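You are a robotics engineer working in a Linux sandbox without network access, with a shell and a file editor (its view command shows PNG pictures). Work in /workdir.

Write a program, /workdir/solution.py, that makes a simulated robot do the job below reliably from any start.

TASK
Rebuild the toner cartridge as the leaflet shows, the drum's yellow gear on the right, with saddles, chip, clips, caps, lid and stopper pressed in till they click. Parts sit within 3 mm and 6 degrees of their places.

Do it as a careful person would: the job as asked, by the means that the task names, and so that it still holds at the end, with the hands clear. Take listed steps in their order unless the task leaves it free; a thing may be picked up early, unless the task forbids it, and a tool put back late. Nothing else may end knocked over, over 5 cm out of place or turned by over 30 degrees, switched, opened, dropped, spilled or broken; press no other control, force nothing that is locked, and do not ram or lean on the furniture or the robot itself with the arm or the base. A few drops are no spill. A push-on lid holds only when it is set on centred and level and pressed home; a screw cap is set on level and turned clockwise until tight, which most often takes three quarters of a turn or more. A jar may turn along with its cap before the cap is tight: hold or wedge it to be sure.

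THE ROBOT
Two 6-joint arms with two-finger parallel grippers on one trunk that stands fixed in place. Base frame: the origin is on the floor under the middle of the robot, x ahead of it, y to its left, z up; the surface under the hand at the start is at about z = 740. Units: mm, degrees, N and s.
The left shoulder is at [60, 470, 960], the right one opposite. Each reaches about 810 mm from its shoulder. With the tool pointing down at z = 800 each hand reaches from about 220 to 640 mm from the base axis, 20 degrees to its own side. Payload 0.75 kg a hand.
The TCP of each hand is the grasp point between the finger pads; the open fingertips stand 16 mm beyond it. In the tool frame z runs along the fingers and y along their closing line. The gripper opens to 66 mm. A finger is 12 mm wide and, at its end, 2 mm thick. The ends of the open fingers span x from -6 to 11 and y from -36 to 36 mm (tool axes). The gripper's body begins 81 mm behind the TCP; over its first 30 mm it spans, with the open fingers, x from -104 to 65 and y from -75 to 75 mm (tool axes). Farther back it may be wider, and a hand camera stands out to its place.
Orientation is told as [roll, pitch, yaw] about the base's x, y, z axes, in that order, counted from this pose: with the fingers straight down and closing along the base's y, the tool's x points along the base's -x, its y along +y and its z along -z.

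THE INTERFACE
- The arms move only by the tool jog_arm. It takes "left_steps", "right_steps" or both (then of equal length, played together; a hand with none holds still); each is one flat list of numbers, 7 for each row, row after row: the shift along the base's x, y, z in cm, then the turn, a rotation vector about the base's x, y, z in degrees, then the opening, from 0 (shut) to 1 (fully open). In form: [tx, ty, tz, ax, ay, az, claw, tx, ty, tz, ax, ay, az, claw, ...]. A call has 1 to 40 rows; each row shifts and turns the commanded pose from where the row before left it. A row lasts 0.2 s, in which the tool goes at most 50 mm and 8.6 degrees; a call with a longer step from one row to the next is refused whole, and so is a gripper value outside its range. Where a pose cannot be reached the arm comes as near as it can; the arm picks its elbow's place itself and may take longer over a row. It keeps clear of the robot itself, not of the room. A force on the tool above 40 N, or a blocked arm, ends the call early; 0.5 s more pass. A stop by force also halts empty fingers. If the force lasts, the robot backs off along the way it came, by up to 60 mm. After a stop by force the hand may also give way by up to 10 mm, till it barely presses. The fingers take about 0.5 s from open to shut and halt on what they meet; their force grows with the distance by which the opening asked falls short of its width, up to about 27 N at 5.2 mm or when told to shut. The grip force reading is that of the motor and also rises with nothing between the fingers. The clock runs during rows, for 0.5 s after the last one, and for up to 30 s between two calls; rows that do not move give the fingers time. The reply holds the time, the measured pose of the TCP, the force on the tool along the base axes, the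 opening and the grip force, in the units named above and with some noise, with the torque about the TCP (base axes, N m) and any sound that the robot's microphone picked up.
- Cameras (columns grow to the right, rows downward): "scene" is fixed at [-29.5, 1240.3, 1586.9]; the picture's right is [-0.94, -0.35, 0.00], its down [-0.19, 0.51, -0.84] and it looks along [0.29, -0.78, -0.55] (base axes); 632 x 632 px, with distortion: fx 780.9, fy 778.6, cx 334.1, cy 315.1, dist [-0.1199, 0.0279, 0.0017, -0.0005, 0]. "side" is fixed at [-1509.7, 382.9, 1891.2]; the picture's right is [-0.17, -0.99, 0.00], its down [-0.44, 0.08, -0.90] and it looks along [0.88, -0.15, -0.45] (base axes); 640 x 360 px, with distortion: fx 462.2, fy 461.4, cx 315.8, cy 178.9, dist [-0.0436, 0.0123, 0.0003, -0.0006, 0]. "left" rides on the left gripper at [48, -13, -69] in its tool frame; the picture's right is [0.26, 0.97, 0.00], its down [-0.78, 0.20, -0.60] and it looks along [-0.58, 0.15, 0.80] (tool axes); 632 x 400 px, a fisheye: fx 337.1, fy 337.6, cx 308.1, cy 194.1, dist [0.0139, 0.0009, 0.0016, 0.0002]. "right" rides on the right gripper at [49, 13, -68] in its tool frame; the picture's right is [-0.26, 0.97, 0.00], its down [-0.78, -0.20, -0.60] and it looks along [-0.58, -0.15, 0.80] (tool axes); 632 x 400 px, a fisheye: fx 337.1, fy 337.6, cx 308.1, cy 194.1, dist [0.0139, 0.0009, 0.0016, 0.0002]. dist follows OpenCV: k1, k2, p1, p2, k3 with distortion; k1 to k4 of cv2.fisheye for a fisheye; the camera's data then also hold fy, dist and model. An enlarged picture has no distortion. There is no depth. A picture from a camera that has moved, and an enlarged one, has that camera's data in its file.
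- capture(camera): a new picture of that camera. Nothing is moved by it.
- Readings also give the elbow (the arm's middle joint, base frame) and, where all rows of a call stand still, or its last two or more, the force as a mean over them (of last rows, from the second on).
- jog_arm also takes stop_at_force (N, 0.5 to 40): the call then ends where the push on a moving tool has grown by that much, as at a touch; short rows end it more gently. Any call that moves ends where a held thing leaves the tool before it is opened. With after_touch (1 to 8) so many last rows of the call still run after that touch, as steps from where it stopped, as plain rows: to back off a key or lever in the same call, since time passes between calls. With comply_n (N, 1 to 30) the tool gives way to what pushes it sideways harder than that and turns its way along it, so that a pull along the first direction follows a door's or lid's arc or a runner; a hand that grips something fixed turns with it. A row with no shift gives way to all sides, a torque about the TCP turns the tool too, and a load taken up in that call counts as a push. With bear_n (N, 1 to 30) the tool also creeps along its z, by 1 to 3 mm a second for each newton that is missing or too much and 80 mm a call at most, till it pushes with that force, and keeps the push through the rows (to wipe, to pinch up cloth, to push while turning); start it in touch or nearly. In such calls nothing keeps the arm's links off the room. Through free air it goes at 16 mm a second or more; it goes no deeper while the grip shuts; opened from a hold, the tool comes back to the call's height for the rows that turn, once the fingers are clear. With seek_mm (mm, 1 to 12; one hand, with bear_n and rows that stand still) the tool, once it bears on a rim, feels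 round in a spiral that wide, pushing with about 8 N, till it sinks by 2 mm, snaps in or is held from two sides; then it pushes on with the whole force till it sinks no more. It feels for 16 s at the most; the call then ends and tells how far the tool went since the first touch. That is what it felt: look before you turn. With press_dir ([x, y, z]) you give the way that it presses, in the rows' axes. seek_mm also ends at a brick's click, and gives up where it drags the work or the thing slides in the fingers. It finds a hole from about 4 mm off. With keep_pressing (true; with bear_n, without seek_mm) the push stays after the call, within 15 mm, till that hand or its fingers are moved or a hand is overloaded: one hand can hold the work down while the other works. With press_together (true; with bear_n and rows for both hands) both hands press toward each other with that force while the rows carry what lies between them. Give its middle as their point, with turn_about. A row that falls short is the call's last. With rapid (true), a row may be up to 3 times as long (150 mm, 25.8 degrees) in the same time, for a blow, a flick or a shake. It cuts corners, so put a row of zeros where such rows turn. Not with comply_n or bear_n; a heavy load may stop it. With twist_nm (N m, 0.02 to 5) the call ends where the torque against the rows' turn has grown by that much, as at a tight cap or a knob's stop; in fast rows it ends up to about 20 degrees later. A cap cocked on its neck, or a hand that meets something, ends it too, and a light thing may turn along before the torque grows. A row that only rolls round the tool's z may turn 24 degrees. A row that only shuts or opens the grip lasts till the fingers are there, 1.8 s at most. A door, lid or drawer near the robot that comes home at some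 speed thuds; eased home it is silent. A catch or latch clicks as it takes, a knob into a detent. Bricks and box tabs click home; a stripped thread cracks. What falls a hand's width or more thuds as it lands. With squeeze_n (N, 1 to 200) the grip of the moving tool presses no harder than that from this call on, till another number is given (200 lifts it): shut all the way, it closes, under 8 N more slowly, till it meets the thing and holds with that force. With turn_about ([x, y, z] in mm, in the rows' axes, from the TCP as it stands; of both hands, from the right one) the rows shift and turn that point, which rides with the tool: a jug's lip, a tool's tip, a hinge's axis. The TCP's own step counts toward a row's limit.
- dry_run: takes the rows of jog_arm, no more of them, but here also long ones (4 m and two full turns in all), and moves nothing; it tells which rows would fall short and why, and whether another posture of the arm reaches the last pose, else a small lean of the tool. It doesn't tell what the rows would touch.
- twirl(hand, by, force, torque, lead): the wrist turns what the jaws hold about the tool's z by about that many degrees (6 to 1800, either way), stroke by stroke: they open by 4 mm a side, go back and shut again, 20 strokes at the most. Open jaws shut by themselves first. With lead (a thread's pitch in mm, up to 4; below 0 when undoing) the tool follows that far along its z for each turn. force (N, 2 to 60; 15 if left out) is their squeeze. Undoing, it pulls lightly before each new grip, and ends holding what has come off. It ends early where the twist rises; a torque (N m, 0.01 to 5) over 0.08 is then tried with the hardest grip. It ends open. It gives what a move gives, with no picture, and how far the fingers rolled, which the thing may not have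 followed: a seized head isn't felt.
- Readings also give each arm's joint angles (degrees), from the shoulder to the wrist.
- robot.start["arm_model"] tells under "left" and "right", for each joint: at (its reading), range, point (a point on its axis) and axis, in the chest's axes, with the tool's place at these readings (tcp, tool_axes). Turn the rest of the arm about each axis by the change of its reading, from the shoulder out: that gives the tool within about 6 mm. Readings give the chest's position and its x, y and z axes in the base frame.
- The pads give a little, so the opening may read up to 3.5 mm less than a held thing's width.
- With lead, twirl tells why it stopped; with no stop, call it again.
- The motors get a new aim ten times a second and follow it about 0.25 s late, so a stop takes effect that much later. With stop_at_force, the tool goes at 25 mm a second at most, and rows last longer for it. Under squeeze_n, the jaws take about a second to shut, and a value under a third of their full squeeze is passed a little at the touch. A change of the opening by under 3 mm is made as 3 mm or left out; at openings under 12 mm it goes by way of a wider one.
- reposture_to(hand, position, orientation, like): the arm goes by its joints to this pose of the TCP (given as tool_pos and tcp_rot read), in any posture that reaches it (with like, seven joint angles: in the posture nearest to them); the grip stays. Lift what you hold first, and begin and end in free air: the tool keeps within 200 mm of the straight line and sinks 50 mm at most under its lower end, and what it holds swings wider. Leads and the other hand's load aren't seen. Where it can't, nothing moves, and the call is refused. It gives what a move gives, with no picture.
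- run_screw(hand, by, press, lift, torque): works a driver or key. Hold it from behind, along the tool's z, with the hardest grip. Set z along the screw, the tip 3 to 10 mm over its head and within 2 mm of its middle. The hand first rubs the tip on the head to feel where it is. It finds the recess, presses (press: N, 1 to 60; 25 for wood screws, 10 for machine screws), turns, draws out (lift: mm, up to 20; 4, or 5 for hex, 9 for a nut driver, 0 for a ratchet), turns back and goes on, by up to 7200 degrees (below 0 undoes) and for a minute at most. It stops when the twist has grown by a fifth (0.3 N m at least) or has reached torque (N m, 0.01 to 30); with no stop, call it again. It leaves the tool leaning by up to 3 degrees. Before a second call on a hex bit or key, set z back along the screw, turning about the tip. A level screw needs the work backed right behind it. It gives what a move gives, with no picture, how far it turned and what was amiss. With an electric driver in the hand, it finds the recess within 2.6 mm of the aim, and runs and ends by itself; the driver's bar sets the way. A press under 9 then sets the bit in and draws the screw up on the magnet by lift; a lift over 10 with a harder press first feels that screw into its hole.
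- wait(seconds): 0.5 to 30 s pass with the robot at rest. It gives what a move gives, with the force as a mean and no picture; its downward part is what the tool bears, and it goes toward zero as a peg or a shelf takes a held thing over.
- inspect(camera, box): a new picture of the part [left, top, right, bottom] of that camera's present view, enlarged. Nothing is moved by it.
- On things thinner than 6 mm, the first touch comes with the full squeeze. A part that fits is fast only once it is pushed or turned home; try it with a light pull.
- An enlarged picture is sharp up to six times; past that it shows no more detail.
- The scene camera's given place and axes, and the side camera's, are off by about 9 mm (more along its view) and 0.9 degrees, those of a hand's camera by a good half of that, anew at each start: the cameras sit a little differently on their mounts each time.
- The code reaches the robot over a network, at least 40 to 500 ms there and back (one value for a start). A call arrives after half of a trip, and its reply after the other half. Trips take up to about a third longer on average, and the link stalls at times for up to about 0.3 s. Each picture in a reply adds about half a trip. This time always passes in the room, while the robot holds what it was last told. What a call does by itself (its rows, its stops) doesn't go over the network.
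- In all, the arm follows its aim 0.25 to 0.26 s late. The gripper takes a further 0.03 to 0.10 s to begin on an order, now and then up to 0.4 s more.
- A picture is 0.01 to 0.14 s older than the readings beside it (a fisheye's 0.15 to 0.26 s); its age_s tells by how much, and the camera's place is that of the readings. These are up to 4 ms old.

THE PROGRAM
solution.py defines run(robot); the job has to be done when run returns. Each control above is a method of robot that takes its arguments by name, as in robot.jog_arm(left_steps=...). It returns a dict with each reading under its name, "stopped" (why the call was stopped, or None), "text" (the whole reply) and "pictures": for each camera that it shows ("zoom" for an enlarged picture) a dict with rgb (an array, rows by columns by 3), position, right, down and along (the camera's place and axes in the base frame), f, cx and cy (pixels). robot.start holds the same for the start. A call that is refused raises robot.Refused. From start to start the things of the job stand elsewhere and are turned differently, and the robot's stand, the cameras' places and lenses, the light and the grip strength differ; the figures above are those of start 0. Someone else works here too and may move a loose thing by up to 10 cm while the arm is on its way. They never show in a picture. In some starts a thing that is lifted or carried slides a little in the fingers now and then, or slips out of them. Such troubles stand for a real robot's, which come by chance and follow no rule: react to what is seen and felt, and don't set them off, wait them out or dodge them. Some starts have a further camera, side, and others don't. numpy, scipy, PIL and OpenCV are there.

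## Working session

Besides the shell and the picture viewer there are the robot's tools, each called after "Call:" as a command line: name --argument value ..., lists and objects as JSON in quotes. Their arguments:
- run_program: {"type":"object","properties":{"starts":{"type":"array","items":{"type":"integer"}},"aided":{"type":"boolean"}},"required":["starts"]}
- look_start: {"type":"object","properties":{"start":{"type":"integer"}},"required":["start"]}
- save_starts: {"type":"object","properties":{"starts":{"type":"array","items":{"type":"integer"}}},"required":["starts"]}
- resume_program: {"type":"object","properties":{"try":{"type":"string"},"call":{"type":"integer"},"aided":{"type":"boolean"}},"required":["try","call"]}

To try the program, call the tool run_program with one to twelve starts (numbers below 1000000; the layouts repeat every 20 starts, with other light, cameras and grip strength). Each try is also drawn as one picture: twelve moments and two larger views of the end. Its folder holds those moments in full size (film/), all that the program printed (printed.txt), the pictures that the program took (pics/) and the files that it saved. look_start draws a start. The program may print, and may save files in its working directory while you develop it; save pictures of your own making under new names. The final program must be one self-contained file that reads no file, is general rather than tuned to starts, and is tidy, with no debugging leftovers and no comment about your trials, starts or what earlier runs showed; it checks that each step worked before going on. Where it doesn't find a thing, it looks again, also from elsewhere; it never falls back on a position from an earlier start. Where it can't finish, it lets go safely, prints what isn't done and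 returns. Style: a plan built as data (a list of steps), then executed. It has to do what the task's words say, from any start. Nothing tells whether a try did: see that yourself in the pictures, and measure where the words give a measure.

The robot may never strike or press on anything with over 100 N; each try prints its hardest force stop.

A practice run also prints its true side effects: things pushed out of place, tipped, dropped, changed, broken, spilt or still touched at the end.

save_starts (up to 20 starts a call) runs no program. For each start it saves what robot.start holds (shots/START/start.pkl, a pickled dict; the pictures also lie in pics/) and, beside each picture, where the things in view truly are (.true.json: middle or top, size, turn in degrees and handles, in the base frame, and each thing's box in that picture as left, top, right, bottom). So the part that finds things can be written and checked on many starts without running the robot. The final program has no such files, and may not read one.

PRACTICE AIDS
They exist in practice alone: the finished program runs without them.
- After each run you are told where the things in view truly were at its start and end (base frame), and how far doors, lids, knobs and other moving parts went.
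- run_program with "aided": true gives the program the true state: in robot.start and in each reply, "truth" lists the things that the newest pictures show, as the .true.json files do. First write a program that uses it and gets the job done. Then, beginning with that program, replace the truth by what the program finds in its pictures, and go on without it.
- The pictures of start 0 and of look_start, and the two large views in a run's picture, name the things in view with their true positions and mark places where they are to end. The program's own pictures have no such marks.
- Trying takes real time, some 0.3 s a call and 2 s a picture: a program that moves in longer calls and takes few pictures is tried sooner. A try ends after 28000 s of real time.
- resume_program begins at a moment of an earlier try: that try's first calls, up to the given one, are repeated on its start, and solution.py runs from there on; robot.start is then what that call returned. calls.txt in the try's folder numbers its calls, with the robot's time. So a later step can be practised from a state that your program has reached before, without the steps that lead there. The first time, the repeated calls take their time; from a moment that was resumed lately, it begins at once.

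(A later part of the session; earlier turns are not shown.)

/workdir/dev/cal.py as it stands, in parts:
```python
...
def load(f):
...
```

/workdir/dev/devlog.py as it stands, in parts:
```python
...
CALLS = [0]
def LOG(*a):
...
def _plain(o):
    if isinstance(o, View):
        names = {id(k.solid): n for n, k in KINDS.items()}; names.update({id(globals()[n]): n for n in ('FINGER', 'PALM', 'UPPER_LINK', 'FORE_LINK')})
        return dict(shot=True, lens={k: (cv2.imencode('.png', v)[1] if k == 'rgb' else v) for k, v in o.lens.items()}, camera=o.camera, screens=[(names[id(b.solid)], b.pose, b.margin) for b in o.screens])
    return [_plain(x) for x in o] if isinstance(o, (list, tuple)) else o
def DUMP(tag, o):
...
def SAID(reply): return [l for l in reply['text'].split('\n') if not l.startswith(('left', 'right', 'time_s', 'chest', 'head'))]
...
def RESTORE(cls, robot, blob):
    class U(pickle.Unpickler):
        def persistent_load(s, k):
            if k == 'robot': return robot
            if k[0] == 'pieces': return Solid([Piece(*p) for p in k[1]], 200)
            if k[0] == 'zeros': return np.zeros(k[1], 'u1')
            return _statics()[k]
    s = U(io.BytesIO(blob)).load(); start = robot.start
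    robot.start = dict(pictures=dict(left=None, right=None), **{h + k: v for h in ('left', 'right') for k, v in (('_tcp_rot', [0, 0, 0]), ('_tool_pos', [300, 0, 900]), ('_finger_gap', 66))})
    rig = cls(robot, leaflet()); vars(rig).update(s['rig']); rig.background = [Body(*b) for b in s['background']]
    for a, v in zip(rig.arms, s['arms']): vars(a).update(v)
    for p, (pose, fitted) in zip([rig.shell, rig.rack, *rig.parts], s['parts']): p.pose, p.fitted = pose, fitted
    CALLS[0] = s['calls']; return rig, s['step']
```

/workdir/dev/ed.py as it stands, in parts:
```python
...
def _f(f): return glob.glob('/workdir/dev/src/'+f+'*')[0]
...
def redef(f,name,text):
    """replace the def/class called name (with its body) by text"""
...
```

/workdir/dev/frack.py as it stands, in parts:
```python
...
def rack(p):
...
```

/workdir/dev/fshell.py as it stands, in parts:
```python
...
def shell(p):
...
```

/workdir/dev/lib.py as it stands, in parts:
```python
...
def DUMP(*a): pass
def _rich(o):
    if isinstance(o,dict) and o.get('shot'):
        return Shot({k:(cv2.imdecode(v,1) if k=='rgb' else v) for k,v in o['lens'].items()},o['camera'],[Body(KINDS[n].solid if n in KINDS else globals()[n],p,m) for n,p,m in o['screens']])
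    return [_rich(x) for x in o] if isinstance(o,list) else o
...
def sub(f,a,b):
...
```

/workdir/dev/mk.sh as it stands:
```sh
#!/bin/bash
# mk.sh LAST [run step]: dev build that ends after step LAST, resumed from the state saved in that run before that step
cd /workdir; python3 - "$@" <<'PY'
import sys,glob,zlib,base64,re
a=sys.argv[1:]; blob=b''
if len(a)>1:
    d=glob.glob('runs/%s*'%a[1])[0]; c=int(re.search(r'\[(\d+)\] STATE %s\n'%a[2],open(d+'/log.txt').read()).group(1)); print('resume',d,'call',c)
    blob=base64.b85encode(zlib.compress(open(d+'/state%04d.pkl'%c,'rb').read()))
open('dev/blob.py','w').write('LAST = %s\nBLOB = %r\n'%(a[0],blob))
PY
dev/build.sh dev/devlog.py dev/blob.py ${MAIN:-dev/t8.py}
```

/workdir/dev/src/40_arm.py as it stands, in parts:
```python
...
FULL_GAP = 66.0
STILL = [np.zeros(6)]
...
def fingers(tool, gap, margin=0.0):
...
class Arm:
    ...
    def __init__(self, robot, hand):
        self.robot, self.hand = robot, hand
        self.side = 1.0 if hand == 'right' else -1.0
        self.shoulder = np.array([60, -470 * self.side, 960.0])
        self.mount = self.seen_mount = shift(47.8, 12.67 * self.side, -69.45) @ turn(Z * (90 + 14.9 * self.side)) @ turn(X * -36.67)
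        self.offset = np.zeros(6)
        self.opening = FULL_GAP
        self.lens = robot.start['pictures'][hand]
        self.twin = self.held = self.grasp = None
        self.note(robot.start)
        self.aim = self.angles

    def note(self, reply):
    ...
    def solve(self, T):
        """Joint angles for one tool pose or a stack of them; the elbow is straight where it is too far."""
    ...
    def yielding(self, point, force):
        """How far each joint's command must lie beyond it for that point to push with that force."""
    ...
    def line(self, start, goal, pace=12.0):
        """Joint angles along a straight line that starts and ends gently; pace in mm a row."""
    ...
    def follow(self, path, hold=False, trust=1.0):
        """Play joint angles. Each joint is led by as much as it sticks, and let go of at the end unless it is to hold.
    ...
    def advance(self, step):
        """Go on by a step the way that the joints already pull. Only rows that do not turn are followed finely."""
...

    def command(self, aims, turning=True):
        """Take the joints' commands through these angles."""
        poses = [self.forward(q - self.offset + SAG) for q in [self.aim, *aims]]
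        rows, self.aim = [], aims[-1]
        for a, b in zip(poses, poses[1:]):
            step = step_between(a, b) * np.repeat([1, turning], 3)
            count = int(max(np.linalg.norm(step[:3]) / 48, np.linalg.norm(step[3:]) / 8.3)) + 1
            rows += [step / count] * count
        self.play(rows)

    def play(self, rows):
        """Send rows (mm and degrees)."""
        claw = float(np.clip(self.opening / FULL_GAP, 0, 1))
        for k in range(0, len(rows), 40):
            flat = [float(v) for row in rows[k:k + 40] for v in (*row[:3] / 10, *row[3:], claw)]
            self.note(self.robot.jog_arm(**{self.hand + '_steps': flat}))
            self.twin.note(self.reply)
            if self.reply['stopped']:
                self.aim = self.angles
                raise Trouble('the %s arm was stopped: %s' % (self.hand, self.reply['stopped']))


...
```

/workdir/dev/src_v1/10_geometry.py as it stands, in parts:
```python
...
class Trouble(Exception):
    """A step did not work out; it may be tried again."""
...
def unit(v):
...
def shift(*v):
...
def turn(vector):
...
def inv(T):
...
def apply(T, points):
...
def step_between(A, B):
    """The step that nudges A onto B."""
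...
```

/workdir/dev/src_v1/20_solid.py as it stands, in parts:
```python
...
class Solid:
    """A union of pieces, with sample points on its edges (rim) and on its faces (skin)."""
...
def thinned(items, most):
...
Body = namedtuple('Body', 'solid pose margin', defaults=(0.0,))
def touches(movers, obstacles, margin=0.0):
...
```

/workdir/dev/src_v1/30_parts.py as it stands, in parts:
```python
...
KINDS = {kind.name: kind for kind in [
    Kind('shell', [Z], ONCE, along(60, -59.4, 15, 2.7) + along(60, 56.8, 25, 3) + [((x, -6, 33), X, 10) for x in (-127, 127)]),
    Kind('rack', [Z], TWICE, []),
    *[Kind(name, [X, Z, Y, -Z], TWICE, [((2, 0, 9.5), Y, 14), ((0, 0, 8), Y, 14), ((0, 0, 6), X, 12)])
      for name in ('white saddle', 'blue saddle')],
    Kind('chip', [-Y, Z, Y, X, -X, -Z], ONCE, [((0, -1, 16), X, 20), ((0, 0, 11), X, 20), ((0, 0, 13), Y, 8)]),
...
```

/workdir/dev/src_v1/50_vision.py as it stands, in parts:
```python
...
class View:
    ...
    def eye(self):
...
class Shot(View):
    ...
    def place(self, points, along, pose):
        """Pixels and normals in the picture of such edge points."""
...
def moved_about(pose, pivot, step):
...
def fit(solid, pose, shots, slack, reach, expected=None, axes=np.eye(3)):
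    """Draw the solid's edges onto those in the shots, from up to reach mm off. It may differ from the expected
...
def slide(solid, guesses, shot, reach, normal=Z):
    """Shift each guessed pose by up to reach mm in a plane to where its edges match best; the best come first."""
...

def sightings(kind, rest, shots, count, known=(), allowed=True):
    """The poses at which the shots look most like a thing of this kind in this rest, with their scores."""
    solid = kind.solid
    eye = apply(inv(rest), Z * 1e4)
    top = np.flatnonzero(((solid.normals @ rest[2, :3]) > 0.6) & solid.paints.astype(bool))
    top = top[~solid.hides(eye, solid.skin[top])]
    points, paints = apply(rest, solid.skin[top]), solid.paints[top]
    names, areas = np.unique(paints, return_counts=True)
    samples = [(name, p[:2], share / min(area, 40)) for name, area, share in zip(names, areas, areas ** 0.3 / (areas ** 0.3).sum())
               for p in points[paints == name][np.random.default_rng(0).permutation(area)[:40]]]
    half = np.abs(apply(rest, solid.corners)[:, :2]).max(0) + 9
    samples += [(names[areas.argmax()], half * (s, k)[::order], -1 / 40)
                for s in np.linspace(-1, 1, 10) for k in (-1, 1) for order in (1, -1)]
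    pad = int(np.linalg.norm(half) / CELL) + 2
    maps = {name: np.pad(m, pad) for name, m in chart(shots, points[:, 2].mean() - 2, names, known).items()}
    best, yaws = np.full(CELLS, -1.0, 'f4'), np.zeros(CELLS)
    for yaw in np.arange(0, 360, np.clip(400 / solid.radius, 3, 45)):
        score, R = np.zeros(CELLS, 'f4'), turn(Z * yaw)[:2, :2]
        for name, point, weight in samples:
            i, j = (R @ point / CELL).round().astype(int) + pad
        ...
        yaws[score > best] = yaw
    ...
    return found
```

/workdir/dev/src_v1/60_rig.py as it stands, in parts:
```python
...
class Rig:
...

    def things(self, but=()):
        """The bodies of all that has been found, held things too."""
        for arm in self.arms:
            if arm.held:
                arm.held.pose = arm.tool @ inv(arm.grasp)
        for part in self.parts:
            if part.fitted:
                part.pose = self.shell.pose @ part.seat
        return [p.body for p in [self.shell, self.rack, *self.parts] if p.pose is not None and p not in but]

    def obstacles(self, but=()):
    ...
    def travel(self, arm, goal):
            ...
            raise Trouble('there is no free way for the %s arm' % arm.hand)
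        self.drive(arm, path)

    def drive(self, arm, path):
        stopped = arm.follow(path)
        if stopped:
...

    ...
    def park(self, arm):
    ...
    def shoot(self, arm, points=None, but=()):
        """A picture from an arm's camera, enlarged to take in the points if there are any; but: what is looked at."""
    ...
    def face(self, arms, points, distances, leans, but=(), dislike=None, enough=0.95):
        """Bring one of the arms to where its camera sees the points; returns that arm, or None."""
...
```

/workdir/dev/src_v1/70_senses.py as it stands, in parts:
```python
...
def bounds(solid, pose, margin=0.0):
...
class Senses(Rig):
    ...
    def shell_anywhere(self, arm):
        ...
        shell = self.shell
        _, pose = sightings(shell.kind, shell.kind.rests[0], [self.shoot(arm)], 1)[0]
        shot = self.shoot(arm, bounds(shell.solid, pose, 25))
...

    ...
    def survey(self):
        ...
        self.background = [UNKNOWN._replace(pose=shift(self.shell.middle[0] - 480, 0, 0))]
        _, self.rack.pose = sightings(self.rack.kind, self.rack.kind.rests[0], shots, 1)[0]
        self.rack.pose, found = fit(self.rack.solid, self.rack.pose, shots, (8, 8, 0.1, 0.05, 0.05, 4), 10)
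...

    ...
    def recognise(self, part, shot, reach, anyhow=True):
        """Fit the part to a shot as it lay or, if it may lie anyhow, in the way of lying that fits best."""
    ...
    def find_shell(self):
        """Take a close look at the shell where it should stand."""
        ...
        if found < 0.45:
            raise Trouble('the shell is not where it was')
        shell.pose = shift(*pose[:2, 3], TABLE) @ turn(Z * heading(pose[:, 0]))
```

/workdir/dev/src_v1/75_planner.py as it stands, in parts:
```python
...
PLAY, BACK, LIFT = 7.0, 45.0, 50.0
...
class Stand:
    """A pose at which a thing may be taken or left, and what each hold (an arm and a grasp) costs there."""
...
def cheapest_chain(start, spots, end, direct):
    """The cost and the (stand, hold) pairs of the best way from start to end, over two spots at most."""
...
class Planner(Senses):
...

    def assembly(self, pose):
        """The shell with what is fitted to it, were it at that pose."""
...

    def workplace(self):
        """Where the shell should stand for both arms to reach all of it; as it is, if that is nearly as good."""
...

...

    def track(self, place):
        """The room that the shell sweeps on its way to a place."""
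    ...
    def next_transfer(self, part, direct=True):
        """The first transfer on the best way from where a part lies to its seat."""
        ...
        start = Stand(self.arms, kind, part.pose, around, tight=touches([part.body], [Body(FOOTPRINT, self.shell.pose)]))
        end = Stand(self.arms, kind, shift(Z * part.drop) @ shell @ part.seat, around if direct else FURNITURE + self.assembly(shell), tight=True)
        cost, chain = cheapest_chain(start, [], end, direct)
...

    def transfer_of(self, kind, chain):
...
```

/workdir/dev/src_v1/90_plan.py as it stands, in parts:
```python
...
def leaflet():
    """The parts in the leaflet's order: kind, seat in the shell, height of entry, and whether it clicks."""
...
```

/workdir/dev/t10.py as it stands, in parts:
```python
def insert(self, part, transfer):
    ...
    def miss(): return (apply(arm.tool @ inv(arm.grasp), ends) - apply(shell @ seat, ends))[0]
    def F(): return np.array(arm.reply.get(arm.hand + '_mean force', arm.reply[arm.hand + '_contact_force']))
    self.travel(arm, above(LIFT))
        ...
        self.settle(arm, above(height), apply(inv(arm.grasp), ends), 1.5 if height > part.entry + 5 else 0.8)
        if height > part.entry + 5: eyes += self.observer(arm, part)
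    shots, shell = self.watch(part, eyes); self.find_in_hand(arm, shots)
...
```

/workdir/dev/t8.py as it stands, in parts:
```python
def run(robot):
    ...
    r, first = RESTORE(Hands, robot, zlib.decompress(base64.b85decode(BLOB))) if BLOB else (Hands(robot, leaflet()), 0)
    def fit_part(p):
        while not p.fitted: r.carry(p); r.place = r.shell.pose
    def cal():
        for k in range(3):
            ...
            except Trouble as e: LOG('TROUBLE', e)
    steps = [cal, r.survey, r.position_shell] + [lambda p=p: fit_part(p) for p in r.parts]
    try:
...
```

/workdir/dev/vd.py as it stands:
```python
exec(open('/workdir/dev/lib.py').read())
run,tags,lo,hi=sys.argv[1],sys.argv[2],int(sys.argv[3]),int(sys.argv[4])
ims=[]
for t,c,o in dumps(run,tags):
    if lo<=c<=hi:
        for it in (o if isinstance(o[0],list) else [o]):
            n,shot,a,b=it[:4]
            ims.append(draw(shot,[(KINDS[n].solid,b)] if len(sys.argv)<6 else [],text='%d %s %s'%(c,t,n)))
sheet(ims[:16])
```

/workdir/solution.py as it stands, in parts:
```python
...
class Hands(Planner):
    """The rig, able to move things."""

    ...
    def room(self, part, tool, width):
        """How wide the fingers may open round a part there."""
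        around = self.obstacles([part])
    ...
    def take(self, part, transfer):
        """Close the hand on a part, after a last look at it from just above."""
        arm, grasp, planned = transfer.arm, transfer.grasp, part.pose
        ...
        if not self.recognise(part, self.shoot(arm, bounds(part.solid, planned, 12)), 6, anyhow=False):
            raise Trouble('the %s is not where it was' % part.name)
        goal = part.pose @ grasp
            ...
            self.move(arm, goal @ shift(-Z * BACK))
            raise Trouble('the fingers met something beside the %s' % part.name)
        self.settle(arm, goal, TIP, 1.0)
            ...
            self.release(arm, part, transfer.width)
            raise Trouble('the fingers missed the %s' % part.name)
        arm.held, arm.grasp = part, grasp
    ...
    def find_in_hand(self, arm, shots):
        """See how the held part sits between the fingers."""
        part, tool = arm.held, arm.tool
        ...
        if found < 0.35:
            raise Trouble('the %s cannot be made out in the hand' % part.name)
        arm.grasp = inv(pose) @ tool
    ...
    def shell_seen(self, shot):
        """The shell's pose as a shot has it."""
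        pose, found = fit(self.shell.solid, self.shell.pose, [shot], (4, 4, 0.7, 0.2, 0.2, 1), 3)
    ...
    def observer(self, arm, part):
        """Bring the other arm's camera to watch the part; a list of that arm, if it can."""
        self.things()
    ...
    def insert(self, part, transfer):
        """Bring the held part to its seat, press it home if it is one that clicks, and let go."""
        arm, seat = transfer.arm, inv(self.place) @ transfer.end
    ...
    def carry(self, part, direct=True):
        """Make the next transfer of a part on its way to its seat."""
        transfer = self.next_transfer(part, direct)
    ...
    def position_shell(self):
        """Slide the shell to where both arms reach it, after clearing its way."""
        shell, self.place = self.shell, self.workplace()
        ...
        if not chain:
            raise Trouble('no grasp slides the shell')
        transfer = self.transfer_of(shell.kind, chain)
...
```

```bash
cd /workdir; cat > dev/a3.py <<'EOF'
import pickle,sys,glob,numpy as np
np.set_printoptions(precision=1,suppress=True,linewidth=200)
d=pickle.load(open(glob.glob('runs/%s*/data.pkl'%sys.argv[1])[0],'rb'))
for k,r in enumerate(d):
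    print(k%2,'lat',np.linalg.norm(r[:,:3],axis=1),'along',r[:,3],'rot',np.linalg.norm(r[1:,4:7],axis=1)[[0,1,2,3,4,8]],'q',r[0,7:13].round())
print('loop lat rms',np.sqrt((d[:,:,:3]**2).sum(2).mean(0)))
print('drift',np.sqrt(((d[:,6:,:3]-d[:,5:6,:3])**2).sum(2).mean(0)), np.diff(d[:,5:,3]).mean(0),np.diff(d[:,5:,3]).std(0))
EOF
python3 dev/a3.py 029
```

```text
0 lat [3.6 3.5 1.  1.2 1.3 0.6 0.5 0.3 0.9 0.2] along [-3.5  0.7  0.4  0.1 -0.4  0.4  3.6  7.5 11.2 16.1] rot [0.3 0.1 0.1 0.4 0.3 0.4] q [62. 35. 88. 10. 19. 72.]
1 lat [2.3 0.6 1.1 0.6 0.3 1.1 0.6 0.2 0.4 0.1] along [-6.9 -0.2  1.5 -0.8 -0.7  1.2  3.7  8.3 12.  15.6] rot [0.2 0.3 0.2 0.3 0.3 0.2] q [ 74.  42.  69. -32.  67. 110.]
0 lat [1.5 1.2 0.7 0.1 0.5 0.3 0.4 0.2 0.1 0.4] along [-4.2 -0.6 -0.1  0.9  0.3 -0.4  5.   8.5 12.2 16.1] rot [0.4 0.3 0.2 0.1 0.2 0.2] q [ 61.  29.  89. -10.  77. -51.]
1 lat [1.2 1.6 0.3 0.7 2.4 0.3 0.8 0.4 0.8 0.6] along [-3.1 -3.6 -0.6  0.4  4.   4.4  5.3  8.7 10.7 17.2] rot [0.5 0.3 0.3 0.7 0.2 0.3] q [ 65.  59.  38. -32.  89. -45.]
0 lat [0.5 0.9 0.7 0.6 0.6 0.7 0.6 0.8 0.7 0.6] along [-3.7  0.3  0.5  0.1  0.7 -1.1  3.2  6.5 11.1 15.8] rot [0.4 0.3 0.1 0.2 0.2 0.3] q [ 37.  17. 111.  31.  50. -83.]
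1 lat [0.7 0.9 0.9 0.6 2.5 0.8 1.1 1.6 0.5 1.1] along [-1.2  2.4 -2.2 -0.   2.  -0.1  3.   5.8 10.3 13.6] rot [0.3 0.3 0.2 0.7 0.3 0.4] q [ 66.  59.  40.  -4. 118. -20.]
0 lat [1.1 0.9 0.5 0.6 0.4 1.  1.1 0.8 1.  1.2] along [-3.4  0.4 -1.   0.4  0.3 -0.6  3.5  7.3 11.3 14.9] rot [0.1 0.1 0.2 0.1 0.3 0.2] q [ 50.  25.  94.   1.  61. -11.]
1 lat [2.2 1.1 0.9 0.6 0.3 0.8 0.8 1.2 0.5 0.4] along [-5.6  1.4 -1.4  0.   1.  -0.9  3.5  7.4 10.8 15.3] rot [0.5 0.5 0.3 0.4 0.3 0.3] q [ 72.  29.  95. -32.  30.  23.]
0 lat [0.8 1.5 0.6 0.6 0.7 0.3 1.  0.8 1.2 0.9] along [-3.3 -0.4 -1.  -0.2 -0.   0.1  4.4  7.1 11.8 16.2] rot [0.4 0.4 0.3 0.3 0.2 0.2] q [ 31.  21. 113.  44.  67.  12.]
1 lat [1.7 0.7 0.3 0.3 1.8 1.1 0.8 0.8 0.9 0.9] along [-3.7 -0.4 -0.3 -0.   1.5 -0.1  3.2  7.1 11.1 15.7] rot [0.3 0.5 0.4 0.6 0.5 0.4] q [ 33.  20. 109.  31.  68.  69.]
0 lat [2.8 0.7 0.3 1.  0.7 0.4 0.4 0.2 0.3 0.8] along [-6.3 -0.  -0.9 -0.5  0.3 -0.4  3.5  8.  11.8 15.7] rot [0.2 0.1 0.2 0.2 0.4 0.3] q [ 54.  32.  86. -24.  79. 106.]
1 lat [1.2 0.8 1.9 1.2 0.6 0.9 1.  1.  1.  1. ] along [-5.3  0.8  0.1 -1.   1.  -0.4  3.1  6.6  9.9 14.7] rot [0.2 0.6 0.3 0.3 0.3 0.2] q [ 62.  41.  78. -34.  91.  90.]
0 lat [1.1 1.8 0.6 1.1 1.1 1.  1.  1.4 0.8 0.4] along [-4.4 -1.2  0.4  0.3 -0.6 -0.4  3.9  8.8 13.1 16.2] rot [0.4 0.2 0.2 0.3 0.2 0.3] q [56. 30. 89. 25. 55. 59.]
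1 lat [2.3 1.4 0.6 1.3 1.1 0.5 0.8 1.2 1.  0.7] along [-5.3  1.   1.  -1.3  0.5  0.6  3.1  7.1 11.5 15.8] rot [0.1 0.2 0.4 0.4 0.2 0.3] q [ 58.  44.  69. -34.  88.   3.]
0 lat [1.  0.6 0.4 0.7 0.1 0.3 0.4 0.9 0.9 1.2] along [-4.   0.9 -1.7 -1.   0.1 -1.3  2.4  6.5 10.3 13.8] rot [0.2 0.2 0.1 0.3 0.4 0.5] q [43. 31. 85.  5. 78. 53.]
1 lat [0.1 0.5 0.7 1.  0.2 0.2 0.3 0.5 0.5 0.5] along [-3.5  0.4  0.4  0.2 -0.1  0.9  4.3  8.4 12.4 16.9] rot [0.1 0.1 0.4 0.5 0.3 0.2] q [ 67.  22. 103. -22.  65.  59.]
0 lat [1.3 1.7 1.6 0.9 0.4 0.6 0.4 0.7 0.7 1.2] along [-5.4 -0.2  0.6  0.6 -0.3 -0.8  3.7  7.3 11.8 15.9] rot [0.3 0.4 0.2 0.1 0.1 0.2] q [ 49.  47.  57.  21.  66. -58.]
1 lat [0.8 0.2 0.9 0.6 0.6 0.8 0.8 1.2 0.7 0.6] along [-5.8  0.   0.5  1.   0.1  0.6  3.5  7.7 12.4 16. ] rot [0.2 0.3 0.2 0.4 0.3 0.3] q [ 56.  36.  77.  18.  50. 131.]
0 lat [5.8 2.1 0.6 3.9 1.3 1.  2.3 2.  2.2 1.5] along [-1.7  0.3 -1.1 -1.2 -0.1 -0.1  4.6  8.5 12.7 16.6] rot [0.6 0.3 0.8 0.2 0.3 0.4] q [ 56.  14. 120.  23.  21. -78.]
1 lat [1.2 0.6 0.7 0.2 2.2 1.4 1.7 1.6 1.8 1.7] along [-1.9 -2.2 -1.  -0.3  3.   0.1  2.1  6.5  9.9 13.8] rot [0.2 0.2 0.2 0.8 0.4 0.6] q [ 63.  55.  42. -14.  93. -42.]
loop lat rms [2.1 1.4 0.9 1.2 1.2 0.8 1.  1.  1.  0.9]
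drift [0.6 0.7 0.8 0.8] [3.5 3.8 3.9 4.2] [1.  0.6 0.6 0.7]
```

```bash
cd /workdir; python3 - <<'EOF'
exec(open('/workdir/dev/ed.py').read())
# ---- arm
sub('40','''        self.twin = self.held = self.grasp = None
''','''        self.twin = self.held = self.grasp = None
        self.clicked = False
''')
sub('40','''            self.twin.note(self.reply)
''','''            self.twin.note(self.reply)
            self.clicked |= 'snap' in self.reply['text']
''')
sub('40','''    def command(self, aims, turning=True):''','''    def approach(self, goal, way, points, within):
        """Come up to a goal along a way, again and again till the points, given in the tool's frame, are on course."""
        start = shift(-way * 7) @ goal
        log = []
        for attempt in range(12):
            self.follow(self.line(self.tool, start, 6) + self.line(start, goal, 3), hold=True, trust=0.6 if attempt else 1.0)
            miss = apply(self.tool, points) - apply(goal, points)
            log.append(round(float(np.linalg.norm(np.cross(miss, way), axis=1).max()), 1))
            if np.linalg.norm(np.cross(miss, way), axis=1).max() < within * (1 + attempt / 10):
                break
        LOG('    approach', log, miss.mean(0))

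    def relax(self):
        self.command([self.angles] * 2)

    def command(self, aims, turning=True):''')
# ---- rig
redef('60','drive','')
import re
for f in ('60','70'):
    p=_f(f); s=open(p).read(); s=s.replace('self.drive(arm, ','arm.follow('); open(p,'w').write(s)
redef('60','things','''
    def things(self, but=()):
        """The bodies of all that has been found, held things too. What is fitted counts as part of the shell."""
        for arm in self.arms:
            if arm.held:
                arm.held.pose = arm.tool @ inv(arm.grasp)
        return [p.body for p in [self.shell, self.rack, *self.parts] if p.pose is not None and not p.fitted and p not in but]
''')
redef('75','assembly','')
sub('75','''FURNITURE + self.assembly(shell), tight=True)''','''FURNITURE + [Body(self.shell.solid, shell)], tight=True)''')
sub('50','''def sightings(kind, rest, shots, count, known=(), allowed=True):
    """The poses at which the shots look most like a thing of this kind in this rest, with their scores."""
    solid = kind.solid
''','''def sightings(solid, rest, shots, count, known=(), allowed=True):
    """The poses at which the shots look most like this solid in this rest, with their scores."""
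''')
p=_f('70'); s=open(p).read()
s=s.replace('sightings(shell.kind,','sightings(shell.solid,').replace('sightings(self.rack.kind,','sightings(self.rack.solid,').replace('sightings(kind, rest','sightings(kind.solid, rest'); open(p,'w').write(s)
sub('70','''        for arm in self.arms:
            arm.offset, arm.mount = errors[arm]
''','''        for arm in self.arms:
            arm.aim = arm.aim + errors[arm][0] - arm.offset
            arm.offset, arm.mount = errors[arm]
''')
EOF
cat > dev/src/80_hands.py <<'EOF'
# ---------------------------------------------------------------- taking, leaving and fitting

TIP = np.array([[3, 0, 14.0]])
# Where beside its seat, as the pictures have it, a part is tried in turn.
TRIES = [(0, 0), (0, 0), (1, 0), (-1, 0), (0, 1), (0, -1)]


class Hands(Planner):
    """The rig, able to move things."""

    def grip(self, arm, opening):
        arm.opening = opening
        arm.play(STILL * 3)

    def room(self, part, tool, width):
        """How wide the fingers may open round a part there."""
        around = self.obstacles([part])
        return min(FULL_GAP, width + next((play for play in (12, 9, 7, 5) if not touches(fingers(tool, width + play), around, 1)), 3.5))

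    def move(self, arm, goal, pace=8.0):
        arm.follow(arm.line(arm.tool, goal, pace))

    def close_in(self, arm, goal, way):
        """Go on along the way to the goal; returns how far short of it the fingertips stay."""
        def short():
            return (apply(goal, TIP) - apply(arm.tool, TIP))[0] @ way

        arm.advance(way * short())
        if 1 < short() < 3:
            arm.advance(way * short())
        LOG('    close in', short(), (apply(arm.tool, TIP) - apply(goal, TIP))[0], SAID(arm.reply))
        return short()

    def take(self, part, transfer):
        """Close the hand on a part, after a last look at it from just above."""
        arm, grasp, planned = transfer.arm, transfer.grasp, part.pose
        self.park(arm.twin)
        arm.opening = self.room(part, planned @ grasp, transfer.width)
        self.travel(arm, planned @ grasp @ shift(-Z * BACK))
        if not self.recognise(part, self.shoot(arm, bounds(part.solid, planned, 12)), 6, anyhow=False):
            raise Trouble('the %s is not where it was' % part.name)
        goal = part.pose @ grasp
        LOG('  take', part.name, arm.hand, arm.opening, step_between(planned @ grasp, goal))
        arm.approach(goal @ shift(-Z * 20), goal[:3, 2], TIP, 0.9)
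        if self.close_in(arm, goal, goal[:3, 2]) > 3:
            arm.relax()
            self.move(arm, goal @ shift(-Z * BACK))
            raise Trouble('the fingers met something beside the %s' % part.name)
        self.grip(arm, 0)
        LOG('    gripped', arm.gap, transfer.width, step_between(goal, arm.tool))
        if not transfer.width - 3.5 < arm.gap < transfer.width + 2:
            self.release(arm, part, transfer.width)
            raise Trouble('the fingers missed the %s' % part.name)
        arm.held, arm.grasp = part, inv(part.pose) @ arm.tool @ shift(Y * step_between(inv(arm.tool) @ arm.tool, inv(arm.tool) @ goal)[1])

    def release(self, arm, part, width):
        self.things()
        arm.held = None
        self.grip(arm, self.room(part, arm.tool, width))
        self.move(arm, arm.tool @ shift(-Z * 15), 4)
        self.move(arm, arm.tool @ shift(Z * (15 - BACK)))

    def lift(self, arm):
        self.move(arm, shift(Z * LIFT) @ arm.tool, 6)
        self.things()
        part = arm.held
        self.find_in_hand(arm, [self.shoot(arm, bounds(part.solid, part.pose, 8))])

    def find_in_hand(self, arm, shots):
        """See how the held part sits between the fingers."""
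        part, tool = arm.held, arm.tool
        expected = tool @ inv(arm.grasp)
        pose, found = fit(part.solid, expected, shots, (2.5, 0.7, 1.5, 1.5, 4, 1.5), 3, axes=tool[:3, :3])
        LOG('    in hand', part.name, found, step_between(inv(tool) @ expected @ shift(part.solid.middle), inv(tool) @ pose @ shift(part.solid.middle)), arm.gap)
        DUMP('hand', [(part.name, shot, expected, pose) for shot in shots])
        if found < 0.35:
            raise Trouble('the %s cannot be made out in the hand' % part.name)
        arm.grasp = inv(pose) @ tool

    def put_down(self, part, transfer):
        arm = transfer.arm
        self.travel(arm, shift(Z * LIFT) @ transfer.end @ arm.grasp)
        self.things()
        self.find_in_hand(arm, [self.shoot(arm, bounds(part.solid, part.pose, 8))])
        goal = transfer.end @ arm.grasp
        arm.approach(shift(Z * 9) @ goal, -Z, TIP, 3)
        self.close_in(arm, shift(-Z * 1.0) @ goal, -Z)
        self.release(arm, part, transfer.width)
        part.pose = shift(*(part.middle - apply(transfer.end, part.solid.middle))[:2], 0) @ transfer.end

    def shell_seen(self, shot):
        """The shell's pose as a shot has it."""
        solid, pose = self.shell.solid, self.shell.pose
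        guesses = [pose] + slide(solid, [moved_about(pose, self.shell.middle, np.r_[0, 0, 0, Z * a]) for a in (-1.5, 0, 1.5)], shot, 10)[:2]
        fits = [fit(solid, guess, [shot], (4, 4, 0.7, 0.2, 0.2, 1), 2.5) for guess in guesses]
        seen, found = fits[np.argmax([found for _, found in fits] + np.eye(len(fits))[0] * 0.03)]
        LOG('    shell', found, np.array([f for _, f in fits]), step_between(pose, seen))
        DUMP('shell', ('shell', shot, pose, seen))
        if found < 0.3:
            raise Trouble('the shell is not where it was')
        return seen

    def watch(self, part, eyes):
        """Shots of a part at the shell from these arms. The first tells the shell's pose, and the rest are set by it."""
        self.things()
        shots = [self.shoot(eye, bounds(part.solid, part.pose, 14 if part.kind.long else 36)) for eye in eyes]
        seen = [self.shell_seen(shot) for shot in shots]
        for shot, pose in zip(shots, seen):
            shot.camera = seen[0] @ inv(pose) @ shot.camera
        self.shell.pose = seen[0]
        return shots

    def observer(self, arm, part):
        """Bring the other arm's camera to watch the part; a list of that arm, if it can."""
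        self.things()
        own = unit(part.middle - (arm.tool @ arm.mount)[:3, 3])

        def alike(other, poses):
            return 2 * (unit(part.middle - (poses @ other.mount)[:, :3, 3]) @ own) ** 2

        ends = part.solid.skin[np.abs(part.solid.skin[:, 0]) > 85] if part.kind.long else part.solid.skin
        top = apply(part.pose, thinned(ends, 24))
        other = self.face([arm.twin], top, (260, 320) if part.kind.long else (170, 230, 290), (15, 30, 45), [part], alike, 0.8)
        LOG('    observer', other is not None)
        return [other] if other else []

    def insert(self, part, transfer):
        """Bring the held part to its seat, press it home if it is one that clicks, and let go."""
        arm, seat = transfer.arm, shift(-Z * part.drop) @ inv(self.place) @ transfer.end
        ends = np.array([part.solid.middle + X * k * (part.solid.high[0] if part.kind.long else 0) for k in (-1, 1)])

        def above(height, aside=(0, 0)):
            return self.shell.pose @ shift(*aside, height) @ seat @ arm.grasp

        def miss():
            return apply(inv(self.shell.pose) @ arm.tool @ inv(arm.grasp), ends) - apply(seat, ends)

        self.travel(arm, above(LIFT + part.drop))
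        self.find_in_hand(arm, self.watch(part, [arm]))
        self.move(arm, above(part.entry + 11), 6)
        eyes = [arm] + self.observer(arm, part)
        for aside in TRIES:
            self.find_in_hand(arm, self.watch(part, eyes))
            arm.approach(above(part.entry + 3.5, aside), -Z, apply(inv(arm.grasp), ends), 0.8 if part.kind.long else 0.6)
            lead, arm.clicked = arm.aim - arm.angles, False
            arm.advance(-Z * (miss()[:, 2].mean() - (part.entry - 3 if part.clicks else part.drop - 0.5)))
            LOG('  down', aside, miss().ravel(), SAID(arm.reply))
            if part.clicks:
                self.press(arm, lead, miss)
            else:
                arm.relax()
                self.find_in_hand(arm, self.watch(part, eyes))
                LOG('  rests', miss().ravel())
            if arm.clicked if part.clicks else miss()[:, 2].max() < part.drop + 3:
                break
            self.move(arm, shift(Z * (part.entry + 11 - miss()[:, 2].min())) @ arm.tool, 4)
        else:
            raise Trouble('the %s does not go into its place' % part.name)
        self.shell.pose = self.shell.pose @ shift(*miss().mean(0)[:2] * part.clicks, 0)
        self.release(arm, part, transfer.width)
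        part.pose = self.shell.pose @ seat
        shots = self.watch(part, eyes)
        pose, found = fit(part.solid, self.shell.pose @ seat, shots, (2, 2, 2, 3, 3, 3), 3)
        LOG('  seated', found, step_between(seat, inv(self.shell.pose) @ pose))
        DUMP('seated', [(part.name, shot, self.shell.pose @ seat, pose) for shot in shots])
        self.merge(part)

    def merge(self, part):
        part.fitted = True
        self.shell.solid = Solid(self.shell.solid.pieces + [p._replace(a=apply(part.seat, p.a), b=apply(part.seat, p.b))
                                                            for p in part.solid.pieces], 1.5)

    def press(self, arm, lead, miss):
        """Push the held part straight down, ever harder till it clicks, and ease off."""
        contact, part = arm.tool, arm.held
        for force in range(4, 33, 3):
            if arm.clicked:
                break
            self.things()
            level = shift(Z * (arm.tool - contact)[2, 3]) @ contact
            arm.command([arm.solve(level) + lead + arm.yielding(part.middle, -Z * force)] * 3)
            LOG('    press', force, miss().ravel()[:6 if part.kind.long else 3], np.array(arm.reply[arm.hand + '_contact_force']), arm.gap, SAID(arm.reply))
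        arm.relax()
        LOG('    eased', miss().ravel(), SAID(arm.reply))

    def carry(self, part, direct=True):
        """Make the next transfer of a part on its way to its seat."""
        transfer = self.next_transfer(part, direct)
        self.take(part, transfer)
        self.lift(transfer.arm)
        (self.insert if transfer.final else self.put_down)(part, transfer)

    def position_shell(self):
        """Slide the shell to where both arms reach it, after clearing its way."""
        shell, self.place = self.shell, self.workplace()
        LOG('workplace', shell.pose[:3, 3], self.place[:3, 3])
        if self.place is shell.pose:
            return
        for part in self.parts:
            if not part.fitted and touches([part.body], self.track(self.place), 10):
                self.carry(part, direct=False)
        around = self.obstacles([shell])
        start, end = (Stand(self.arms, shell.kind, pose, around + [Body(shell.solid, pose)]) for pose in (shell.pose, self.place))
        _, chain = cheapest_chain(start, [], end, True)
        if not chain:
            raise Trouble('no grasp slides the shell')
        transfer = self.transfer_of(shell.kind, chain)
        self.take(shell, transfer)
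        self.move(transfer.arm, self.place @ transfer.grasp, 6)
        self.release(transfer.arm, shell, transfer.width)
        self.find_shell()
        self.place = shell.pose

    def install(self, part):
        self.position_shell()
        while not part.fitted:
            self.carry(part)
        self.find_shell()
EOF
python3 - <<'EOF'
exec(open('/workdir/dev/ed.py').read())
sub('80','''        arm.held, arm.grasp = part, inv(part.pose) @ arm.tool @ shift(Y * step_between(inv(arm.tool) @ arm.tool, inv(arm.tool) @ goal)[1])
''','''        arm.held, arm.grasp = part, grasp @ shift((inv(goal) @ arm.tool)[:3, 3] * (1, 0, 1))
''')
s=open('/workdir/dev/devlog.py').read()
s=s.replace("screens=[(names[id(b.solid)], b.pose, b.margin)","screens=[(names.get(id(b.solid)) or len(b.solid.pieces), b.pose, b.margin)")
s=s.replace("    CALLS[0] = s['calls']; return","    for p in rig.parts:\n        if p.fitted: rig.shell.solid = rig.shell.solid; PIECES = rig.shell.solid.pieces + [q._replace(a=apply(p.seat, q.a), b=apply(p.seat, q.b)) for q in p.solid.pieces]; rig.shell.solid = type('S', (), dict(pieces=PIECES))\n    if any(p.fitted for p in rig.parts): rig.shell.solid = Solid(rig.shell.solid.pieces, 1.5)\n    for a, v in zip(rig.arms, s['arms']):\n        if v.get('aim') is None: a.aim = a.angles\n    CALLS[0] = s['calls']; return")
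open('/workdir/dev/devlog.py','w').write(s)
s=open('/workdir/dev/t8.py').read()
s=s.replace("lambda p=p: fit_part(p)","lambda p=p: r.install(p)").replace("    def fit_part(p):\n        while not p.fitted: r.carry(p); r.place = r.shell.pose\n","")
open('/workdir/dev/t8.py','w').write(s)
s=open('/workdir/dev/lib.py').read()
s=s.replace("[Body(KINDS[n].solid if n in KINDS else globals()[n],p,m) for n,p,m in o['screens']])","[Body(solid_named(n),p,m) for n,p,m in o['screens']])")
s=s.replace("def _rich(o):","""@cache
def solid_named(n):
    if isinstance(n,str): return KINDS[n].solid if n in KINDS else globals()[n]
    P=KINDS['shell'].solid.pieces
    for p in leaflet():
        if len(P)<n: P=P+[q._replace(a=apply(p.seat,q.a),b=apply(p.seat,q.b)) for q in p.solid.pieces]
    return Solid(P,1.5)
def _rich(o):""")
open('/workdir/dev/lib.py','w').write(s)
s=open('/workdir/dev/vd.py').read()
s=s.replace("[(KINDS[n].solid,b)]","[(max((x.solid for x in shot.screens),key=lambda S:len(S.pieces)) if n=='shell' else KINDS[n].solid,b)]")
open('/workdir/dev/vd.py','w').write(s)
EOF
export OMP_NUM_THREADS=1 OPENBLAS_NUM_THREADS=1; python3 - <<'EOF'
exec(open('/workdir/dev/lib.py').read())
for n in (70,200):
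    t=time.time(); S=solid_named(n); print(len(S.pieces),len(S.planes),len(S.rim),len(S.probes),time.time()-t)
print(len(KINDS['shell'].solid.pieces),len(KINDS['shell'].solid.planes),len(KINDS['shell'].solid.rim))
EOF
dev/mk.sh 17 023_start16 3
```

```text
72 680 11282 20817 1.3072693347930908
114 1324 16906 31492 3.1814756393432617
53 398 4672
resume runs/023_start16 call 199
1630 solution.py
```

Call:
resume_program --try "023_start16" --call 199

```text
start 16: the program ran to its end; ended at 1101 s after 79 calls; force stops 0; side effects: tc saddle0 is still touched; picture: runs/030_start16/film.png
truly, at the start (base frame, mm): cartridge shell middle [452.0, 20.0, 763.0], turned -91.0 degrees; charge roller middle [311.0, 276.0, 762.0], turned -71.0 degrees; toner auger middle [360.0, 292.0, 763.0], turned -71.0 degrees; developer roller middle [409.0, 309.0, 763.0], turned -71.0 degrees; imaging drum middle [459.0, 326.0, 768.0], turned -71.0 degrees; drum wiper middle [341.0, -397.0, 746.0], turned 29.0 degrees; drum cover middle [503.0, -320.0, 745.0], turned -90.0 degrees; white roller saddle middle [307.0, 114.0, 746.0], turned 85.0 degrees; wiper clip middle [423.0, -208.0, 746.0], turned 97.0 degrees; bearing cap middle [318.0, -42.0, 746.0], turned 168.0 degrees; blue roller saddle middle [332.0, 46.0, 746.0], turned -117.0 degrees; wiper clip middle [345.0, -162.0, 746.0], turned 109.0 degrees; bearing cap middle [258.0, -93.0, 750.0], turned -28.0 degrees; counter chip middle [262.0, -16.0, 744.0], turned 178.0 degrees; hopper lid middle [574.0, -284.0, 750.0], turned 87.0 degrees; hopper stopper middle [335.0, -242.0, 750.0], turned -112.0 degrees
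truly, at the end (base frame, mm): cartridge shell middle [398.0, 5.0, 763.0], turned -91.0 degrees; charge roller middle [311.0, 276.0, 762.0], turned -71.0 degrees; toner auger middle [360.0, 292.0, 763.0], turned -71.0 degrees; developer roller middle [409.0, 309.0, 763.0], turned -71.0 degrees; imaging drum middle [459.0, 326.0, 768.0], turned -71.0 degrees; drum wiper middle [341.0, -397.0, 746.0], turned 29.0 degrees; drum cover middle [503.0, -320.0, 745.0], turned -90.0 degrees; white roller saddle middle [382.0, 112.0, 767.0], turned -91.0 degrees; wiper clip middle [423.0, -208.0, 746.0], turned 97.0 degrees; bearing cap middle [225.0, 47.0, 746.0], turned -6.0 degrees; blue roller saddle middle [286.0, 47.0, 746.0], turned -158.0 degrees; wiper clip middle [345.0, -162.0, 746.0], turned 109.0 degrees; bearing cap middle [258.0, -93.0, 750.0], turned -28.0 degrees; counter chip middle [340.0, 76.0, 755.0], turned 89.0 degrees; hopper lid middle [574.0, -284.0, 750.0], turned 87.0 degrees; hopper stopper middle [335.0, -242.0, 750.0], turned -112.0 degrees
interpolation=cv2.INTER_AREA), (0, 0), 0.6)
                             ~~~~~~~~~~^^^^^^^^^^^^^^^^^^^^^^^^^^^^^^^^^^^^^^^^^^^^^^^^^^^^^^^^^^^^^^^^^^^^^^^^^^
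cv2.error: OpenCV(4.12.0) /io/opencv/modules/imgproc/src/resize.cpp:4214: error: (-215:Assertion failed) !dsize.empty() in function 'resize'
```

```bash
cd /workdir; cat runs/030*/log.txt | cut -c1-230 | head -150
```

```text
[199] workplace [402.25   0.09 740.  ] [402.25   0.09 740.  ]
[199] plan chip 6.6 L(257,-27,up1)38°w20=2.4 L(222,119,up2)53°w20=2.4 L(222,119,up2)8°w20=0.2 L(333,69,up2)8°w20=0.1
[202]   recognise chip 0.77 0.96 [258.95 -18.59 743.97] [-0. -1.  0.] -2 [0.77 0.54]
[202]   take chip left 32 [ 0.71 -2.08 -0.    0.02  0.02 -0.27]
[205]     approach [2.7, 1.1, 0.9] [-0.82  0.34  0.15]
[206]     close in -0.06 [ 0.02  0.04 -0.1 ] []
[207]     gripped 18.7 20 [ 0.2  -0.37 -0.09  0.14 -0.14  0.16]
[209]     in hand chip 0.87 [-0.45  0.42 -0.72  0.08  1.85 -0.39] 18.7
[213]     in hand chip 0.99 [ 0.35 -0.13 -0.69  0.14 -1.95  0.08] 18.7
[214]     approach [0.8] [-0.44  0.64  0.87]
[216]     close in 1.69 [-0.74 -0.5   1.69] []
[219] plan chip 0.16 L(222,119,up2)8°w20=0.1 L(333,69,up2)8°w20=0.1
[221]   recognise chip 0.86 0.64 [221.63 118.98 751.06] [ 0. -0.  1.] 112 [0.86 0.86]
[221]   take chip left 32 [-0.61 -0.5   0.06  0.01 -0.01 -0.57]
[222]     approach [0.5] [ 0.5  -0.   -0.29]
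[223]     close in 0.7 [ 0.89 -0.67  0.63] []
[224]     gripped 18.7 20 [ 0.75 -0.56 -0.37 -0.04 -0.18 -0.11]
[226]     in hand chip 0.95 [-0.2   0.29 -0.42  0.11 -2.   -0.06] 18.7
[229]     shell 0.72 [0.72 0.48 0.71] [ 1.08  0.56  0.7  -0.08 -0.07 -0.  ]
[229]     in hand chip 0.98 [ 0.6  -0.29 -0.85 -0.02  0.89 -0.12] 18.7
[230]     observer False
[231]     shell 0.69 [0.69 0.53 0.69] [ 0.04  0.09 -0.27 -0.04 -0.04  0.01]
[231]     in hand chip 0.99 [ 0.24 -0.09 -0.22  0.16  0.28  0.26] 18.7
[232]     approach [0.6] [-0.27 -0.51 -0.2 ]
[233]   down (0, 0) [ 0.78 -0.16  7.21  0.78 -0.16  7.21] []
[234]     press 4 [ 0.86 -0.13  6.8 ] [-0.2  2.5  5.4] 18.7 []
[235]     press 7 [ 0.71 -0.59  5.29] [-1.5  2.8  6.9] 18.7 []
[236]     press 10 [-0.17 -1.49  0.92] [-1.5  2.9  8.1] 18.7 ['heard: snap']
[237]     eased [-0.14 -1.38  0.93 -0.14 -1.38  0.93] []
[241]     shell 0.77 [0.77 0.77 0.78] [ 1.12  0.1   0.13 -0.02 -0.01 -0.06]
[241]   seated 0.94 [ 0.32 -1.3   0.89 -1.75 -0.15 -0.43]
[243] find shell 0.67 [-0.71  0.22  0.61 -0.17  0.01 -0.  ]
[243] STATE 4
[243] workplace [402.4   1.2 740. ] [402.4   1.2 740. ]
[243] plan white saddle 5.56 R(304,121,up0)38°w14=1.7 R(374,109,up2)52°w14=3.8
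[248]   recognise white saddle 0.84 0.98 [303.22 112.9  746.03] [ 1.  0. -0.] -60 [0.84 0.84]
[248]   take white saddle right 26 [-0.29 -0.97  0.01  0.   -0.    0.28]
[250]     approach [0.9, 0.4] [ 0.41  0.32 -0.17]
[251]     close in 0.91 [-0.33  0.41  1.44] []
[252]     gripped 13.0 14 [ 0.33  1.13  1.4  -0.29 -0.01 -0.14]
[254]     in hand white saddle 0.86 [ 0.6  -0.34  0.38  0.63  0.06  0.42] 13.0
[258]     shell 0.74 [0.74 0.12 0.13] [ 0.09  0.53  1.11  0.2  -0.01 -0.03]
[258]     in hand white saddle 0.85 [ 0.18  0.06 -0.11 -0.75 -0.09 -0.06] 13.0
[260]     observer True
[262]     shell 0.63 [0.63 0.37 0.43] [-0.18 -0.22 -0.16  0.05  0.    0.04]
[262]     shell 0.76 [0.76 0.76 0.75] [ 0.23 -0.49 -0.76 -0.16  0.07  0.01]
[262]     in hand white saddle 0.85 [ 0.62  0.16 -1.34  0.98  1.05 -0.23] 13.0
[263]     approach [0.6] [ 0.54 -0.24  0.73]
[264]   down (0, 0) [0.13 0.32 1.92 0.13 0.32 1.92] []
[265]     press 4 [-0.33  1.74  1.22] [-1.5 -2.2  5.6] 13.0 []
[266]     press 7 [-0.78  2.23  0.95] [-0.5 -1.   8.4] 13.0 []
[267]     press 10 [-0.84  2.24  0.82] [-3.7 -2.7 11.5] 13.0 []
[268]     press 13 [-1.28  2.54  0.93] [-0.3 -0.9 13.3] 13.0 []
[269]     press 16 [-1.1   2.48  0.87] [-3.6 -3.3 16. ] 13.0 []
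[270]     press 19 [-1.38  2.54  0.83] [-0.3  0.4 18.6] 13.0 []
[271]     press 22 [-1.45  2.58  0.71] [-2.8 -2.5 22.5] 13.0 []
[272]     press 25 [-1.68  2.71  0.61] [ 1.1  1.1 24.4] 13.0 []
[273]     press 28 [-1.49  2.62  0.54] [-2.8 -1.3 27.1] 13.0 []
[274]     press 31 [-1.59  2.63  0.44] [-3.6 -2.2 31.3] 13.0 []
[275]     eased [-1.31  3.08  1.35 -1.31  3.08  1.35] []
[278] , np.r_[0, 0, 0, Z * a]) for a in (-1.5, 0, 1.5)], shot, 10)[:2]
                       ~~~~~^^^^^^^^^^^^^^^^^^^^^^^^^^^^^^^^^^^^^^^^^^^^^^^^^^^^^^^^^^^^^^^^^^^^^^^^^^^^^^^^^^^^^^^^^^^^^^^^^^^^^^^^
  File "solution.py", line 714, in slide
    maps = shot.edge_maps(step)
  File "solution.py", line 627, in edge_maps
    small = cv2.GaussianBlur(cv2.resize(self.image, None, fx=1 / step, fy=1 / step, interpolation=cv2.INTER_AREA), (0, 0), 0.6)
                             ~~~~~~~~~~^^^^^^^^^^^^^^^^^^^^^^^^^^^^^^^^^^^^^^^^^^^^^^^^^^^^^^^^^^^^^^^^^^^^^^^^^^
cv2.error: OpenCV(4.12.0) /io/opencv/modules/imgproc/src/resize.cpp:4214: error: (-215:Assertion failed) !dsize.empty() in function 'resize'


[278] cpu 13.78
```

```bash
cd /workdir; export OMP_NUM_THREADS=1 OPENBLAS_NUM_THREADS=1; python3 dev/vd.py 030 'shell|hand|seated' 226 280; tail -20 runs/030*/calls.txt | cut -c1-200; ls runs/030*/ runs/030*/pics | head -60
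```

```text
259 1065.5 s jog_arm
260 1074.5 s jog_arm
261 1074.8 s inspect
262 1075.3 s inspect
263 1078.6 s jog_arm
264 1080.6 s jog_arm
265 1082.1 s jog_arm
266 1083.5 s jog_arm
267 1085.0 s jog_arm
268 1086.4 s jog_arm
269 1087.8 s jog_arm
270 1089.3 s jog_arm
271 1090.7 s jog_arm
272 1092.2 s jog_arm
273 1093.6 s jog_arm
274 1095.0 s jog_arm
275 1096.5 s jog_arm
276 1099.5 s jog_arm
277 1099.8 s inspect
278 1100.3 s inspect
runs/030_start16/:
calls.txt
dump.pkl
film
film.png
log.txt
pics
printed.txt
solution.py
state0243.pkl

runs/030_start16/pics:
242_zoom.json
242_zoom.png
245_zoom.json
245_zoom.png
252_zoom.json
252_zoom.png
257_zoom.json
257_zoom.png
265_zoom.json
265_zoom.png
271_zoom.json
271_zoom.png
274_zoom.json
274_zoom.png
276_zoom.json
276_zoom.png
286_zoom.json
286_zoom.png
289_zoom.json
289_zoom.png
294_zoom.json
294_zoom.png
300_zoom.json
300_zoom.png
305_zoom.json
305_zoom.png
308_zoom.json
308_zoom.png
309_zoom.json
309_zoom.png
324_zoom.json
324_zoom.png
325_zoom.json
325_zoom.png
```

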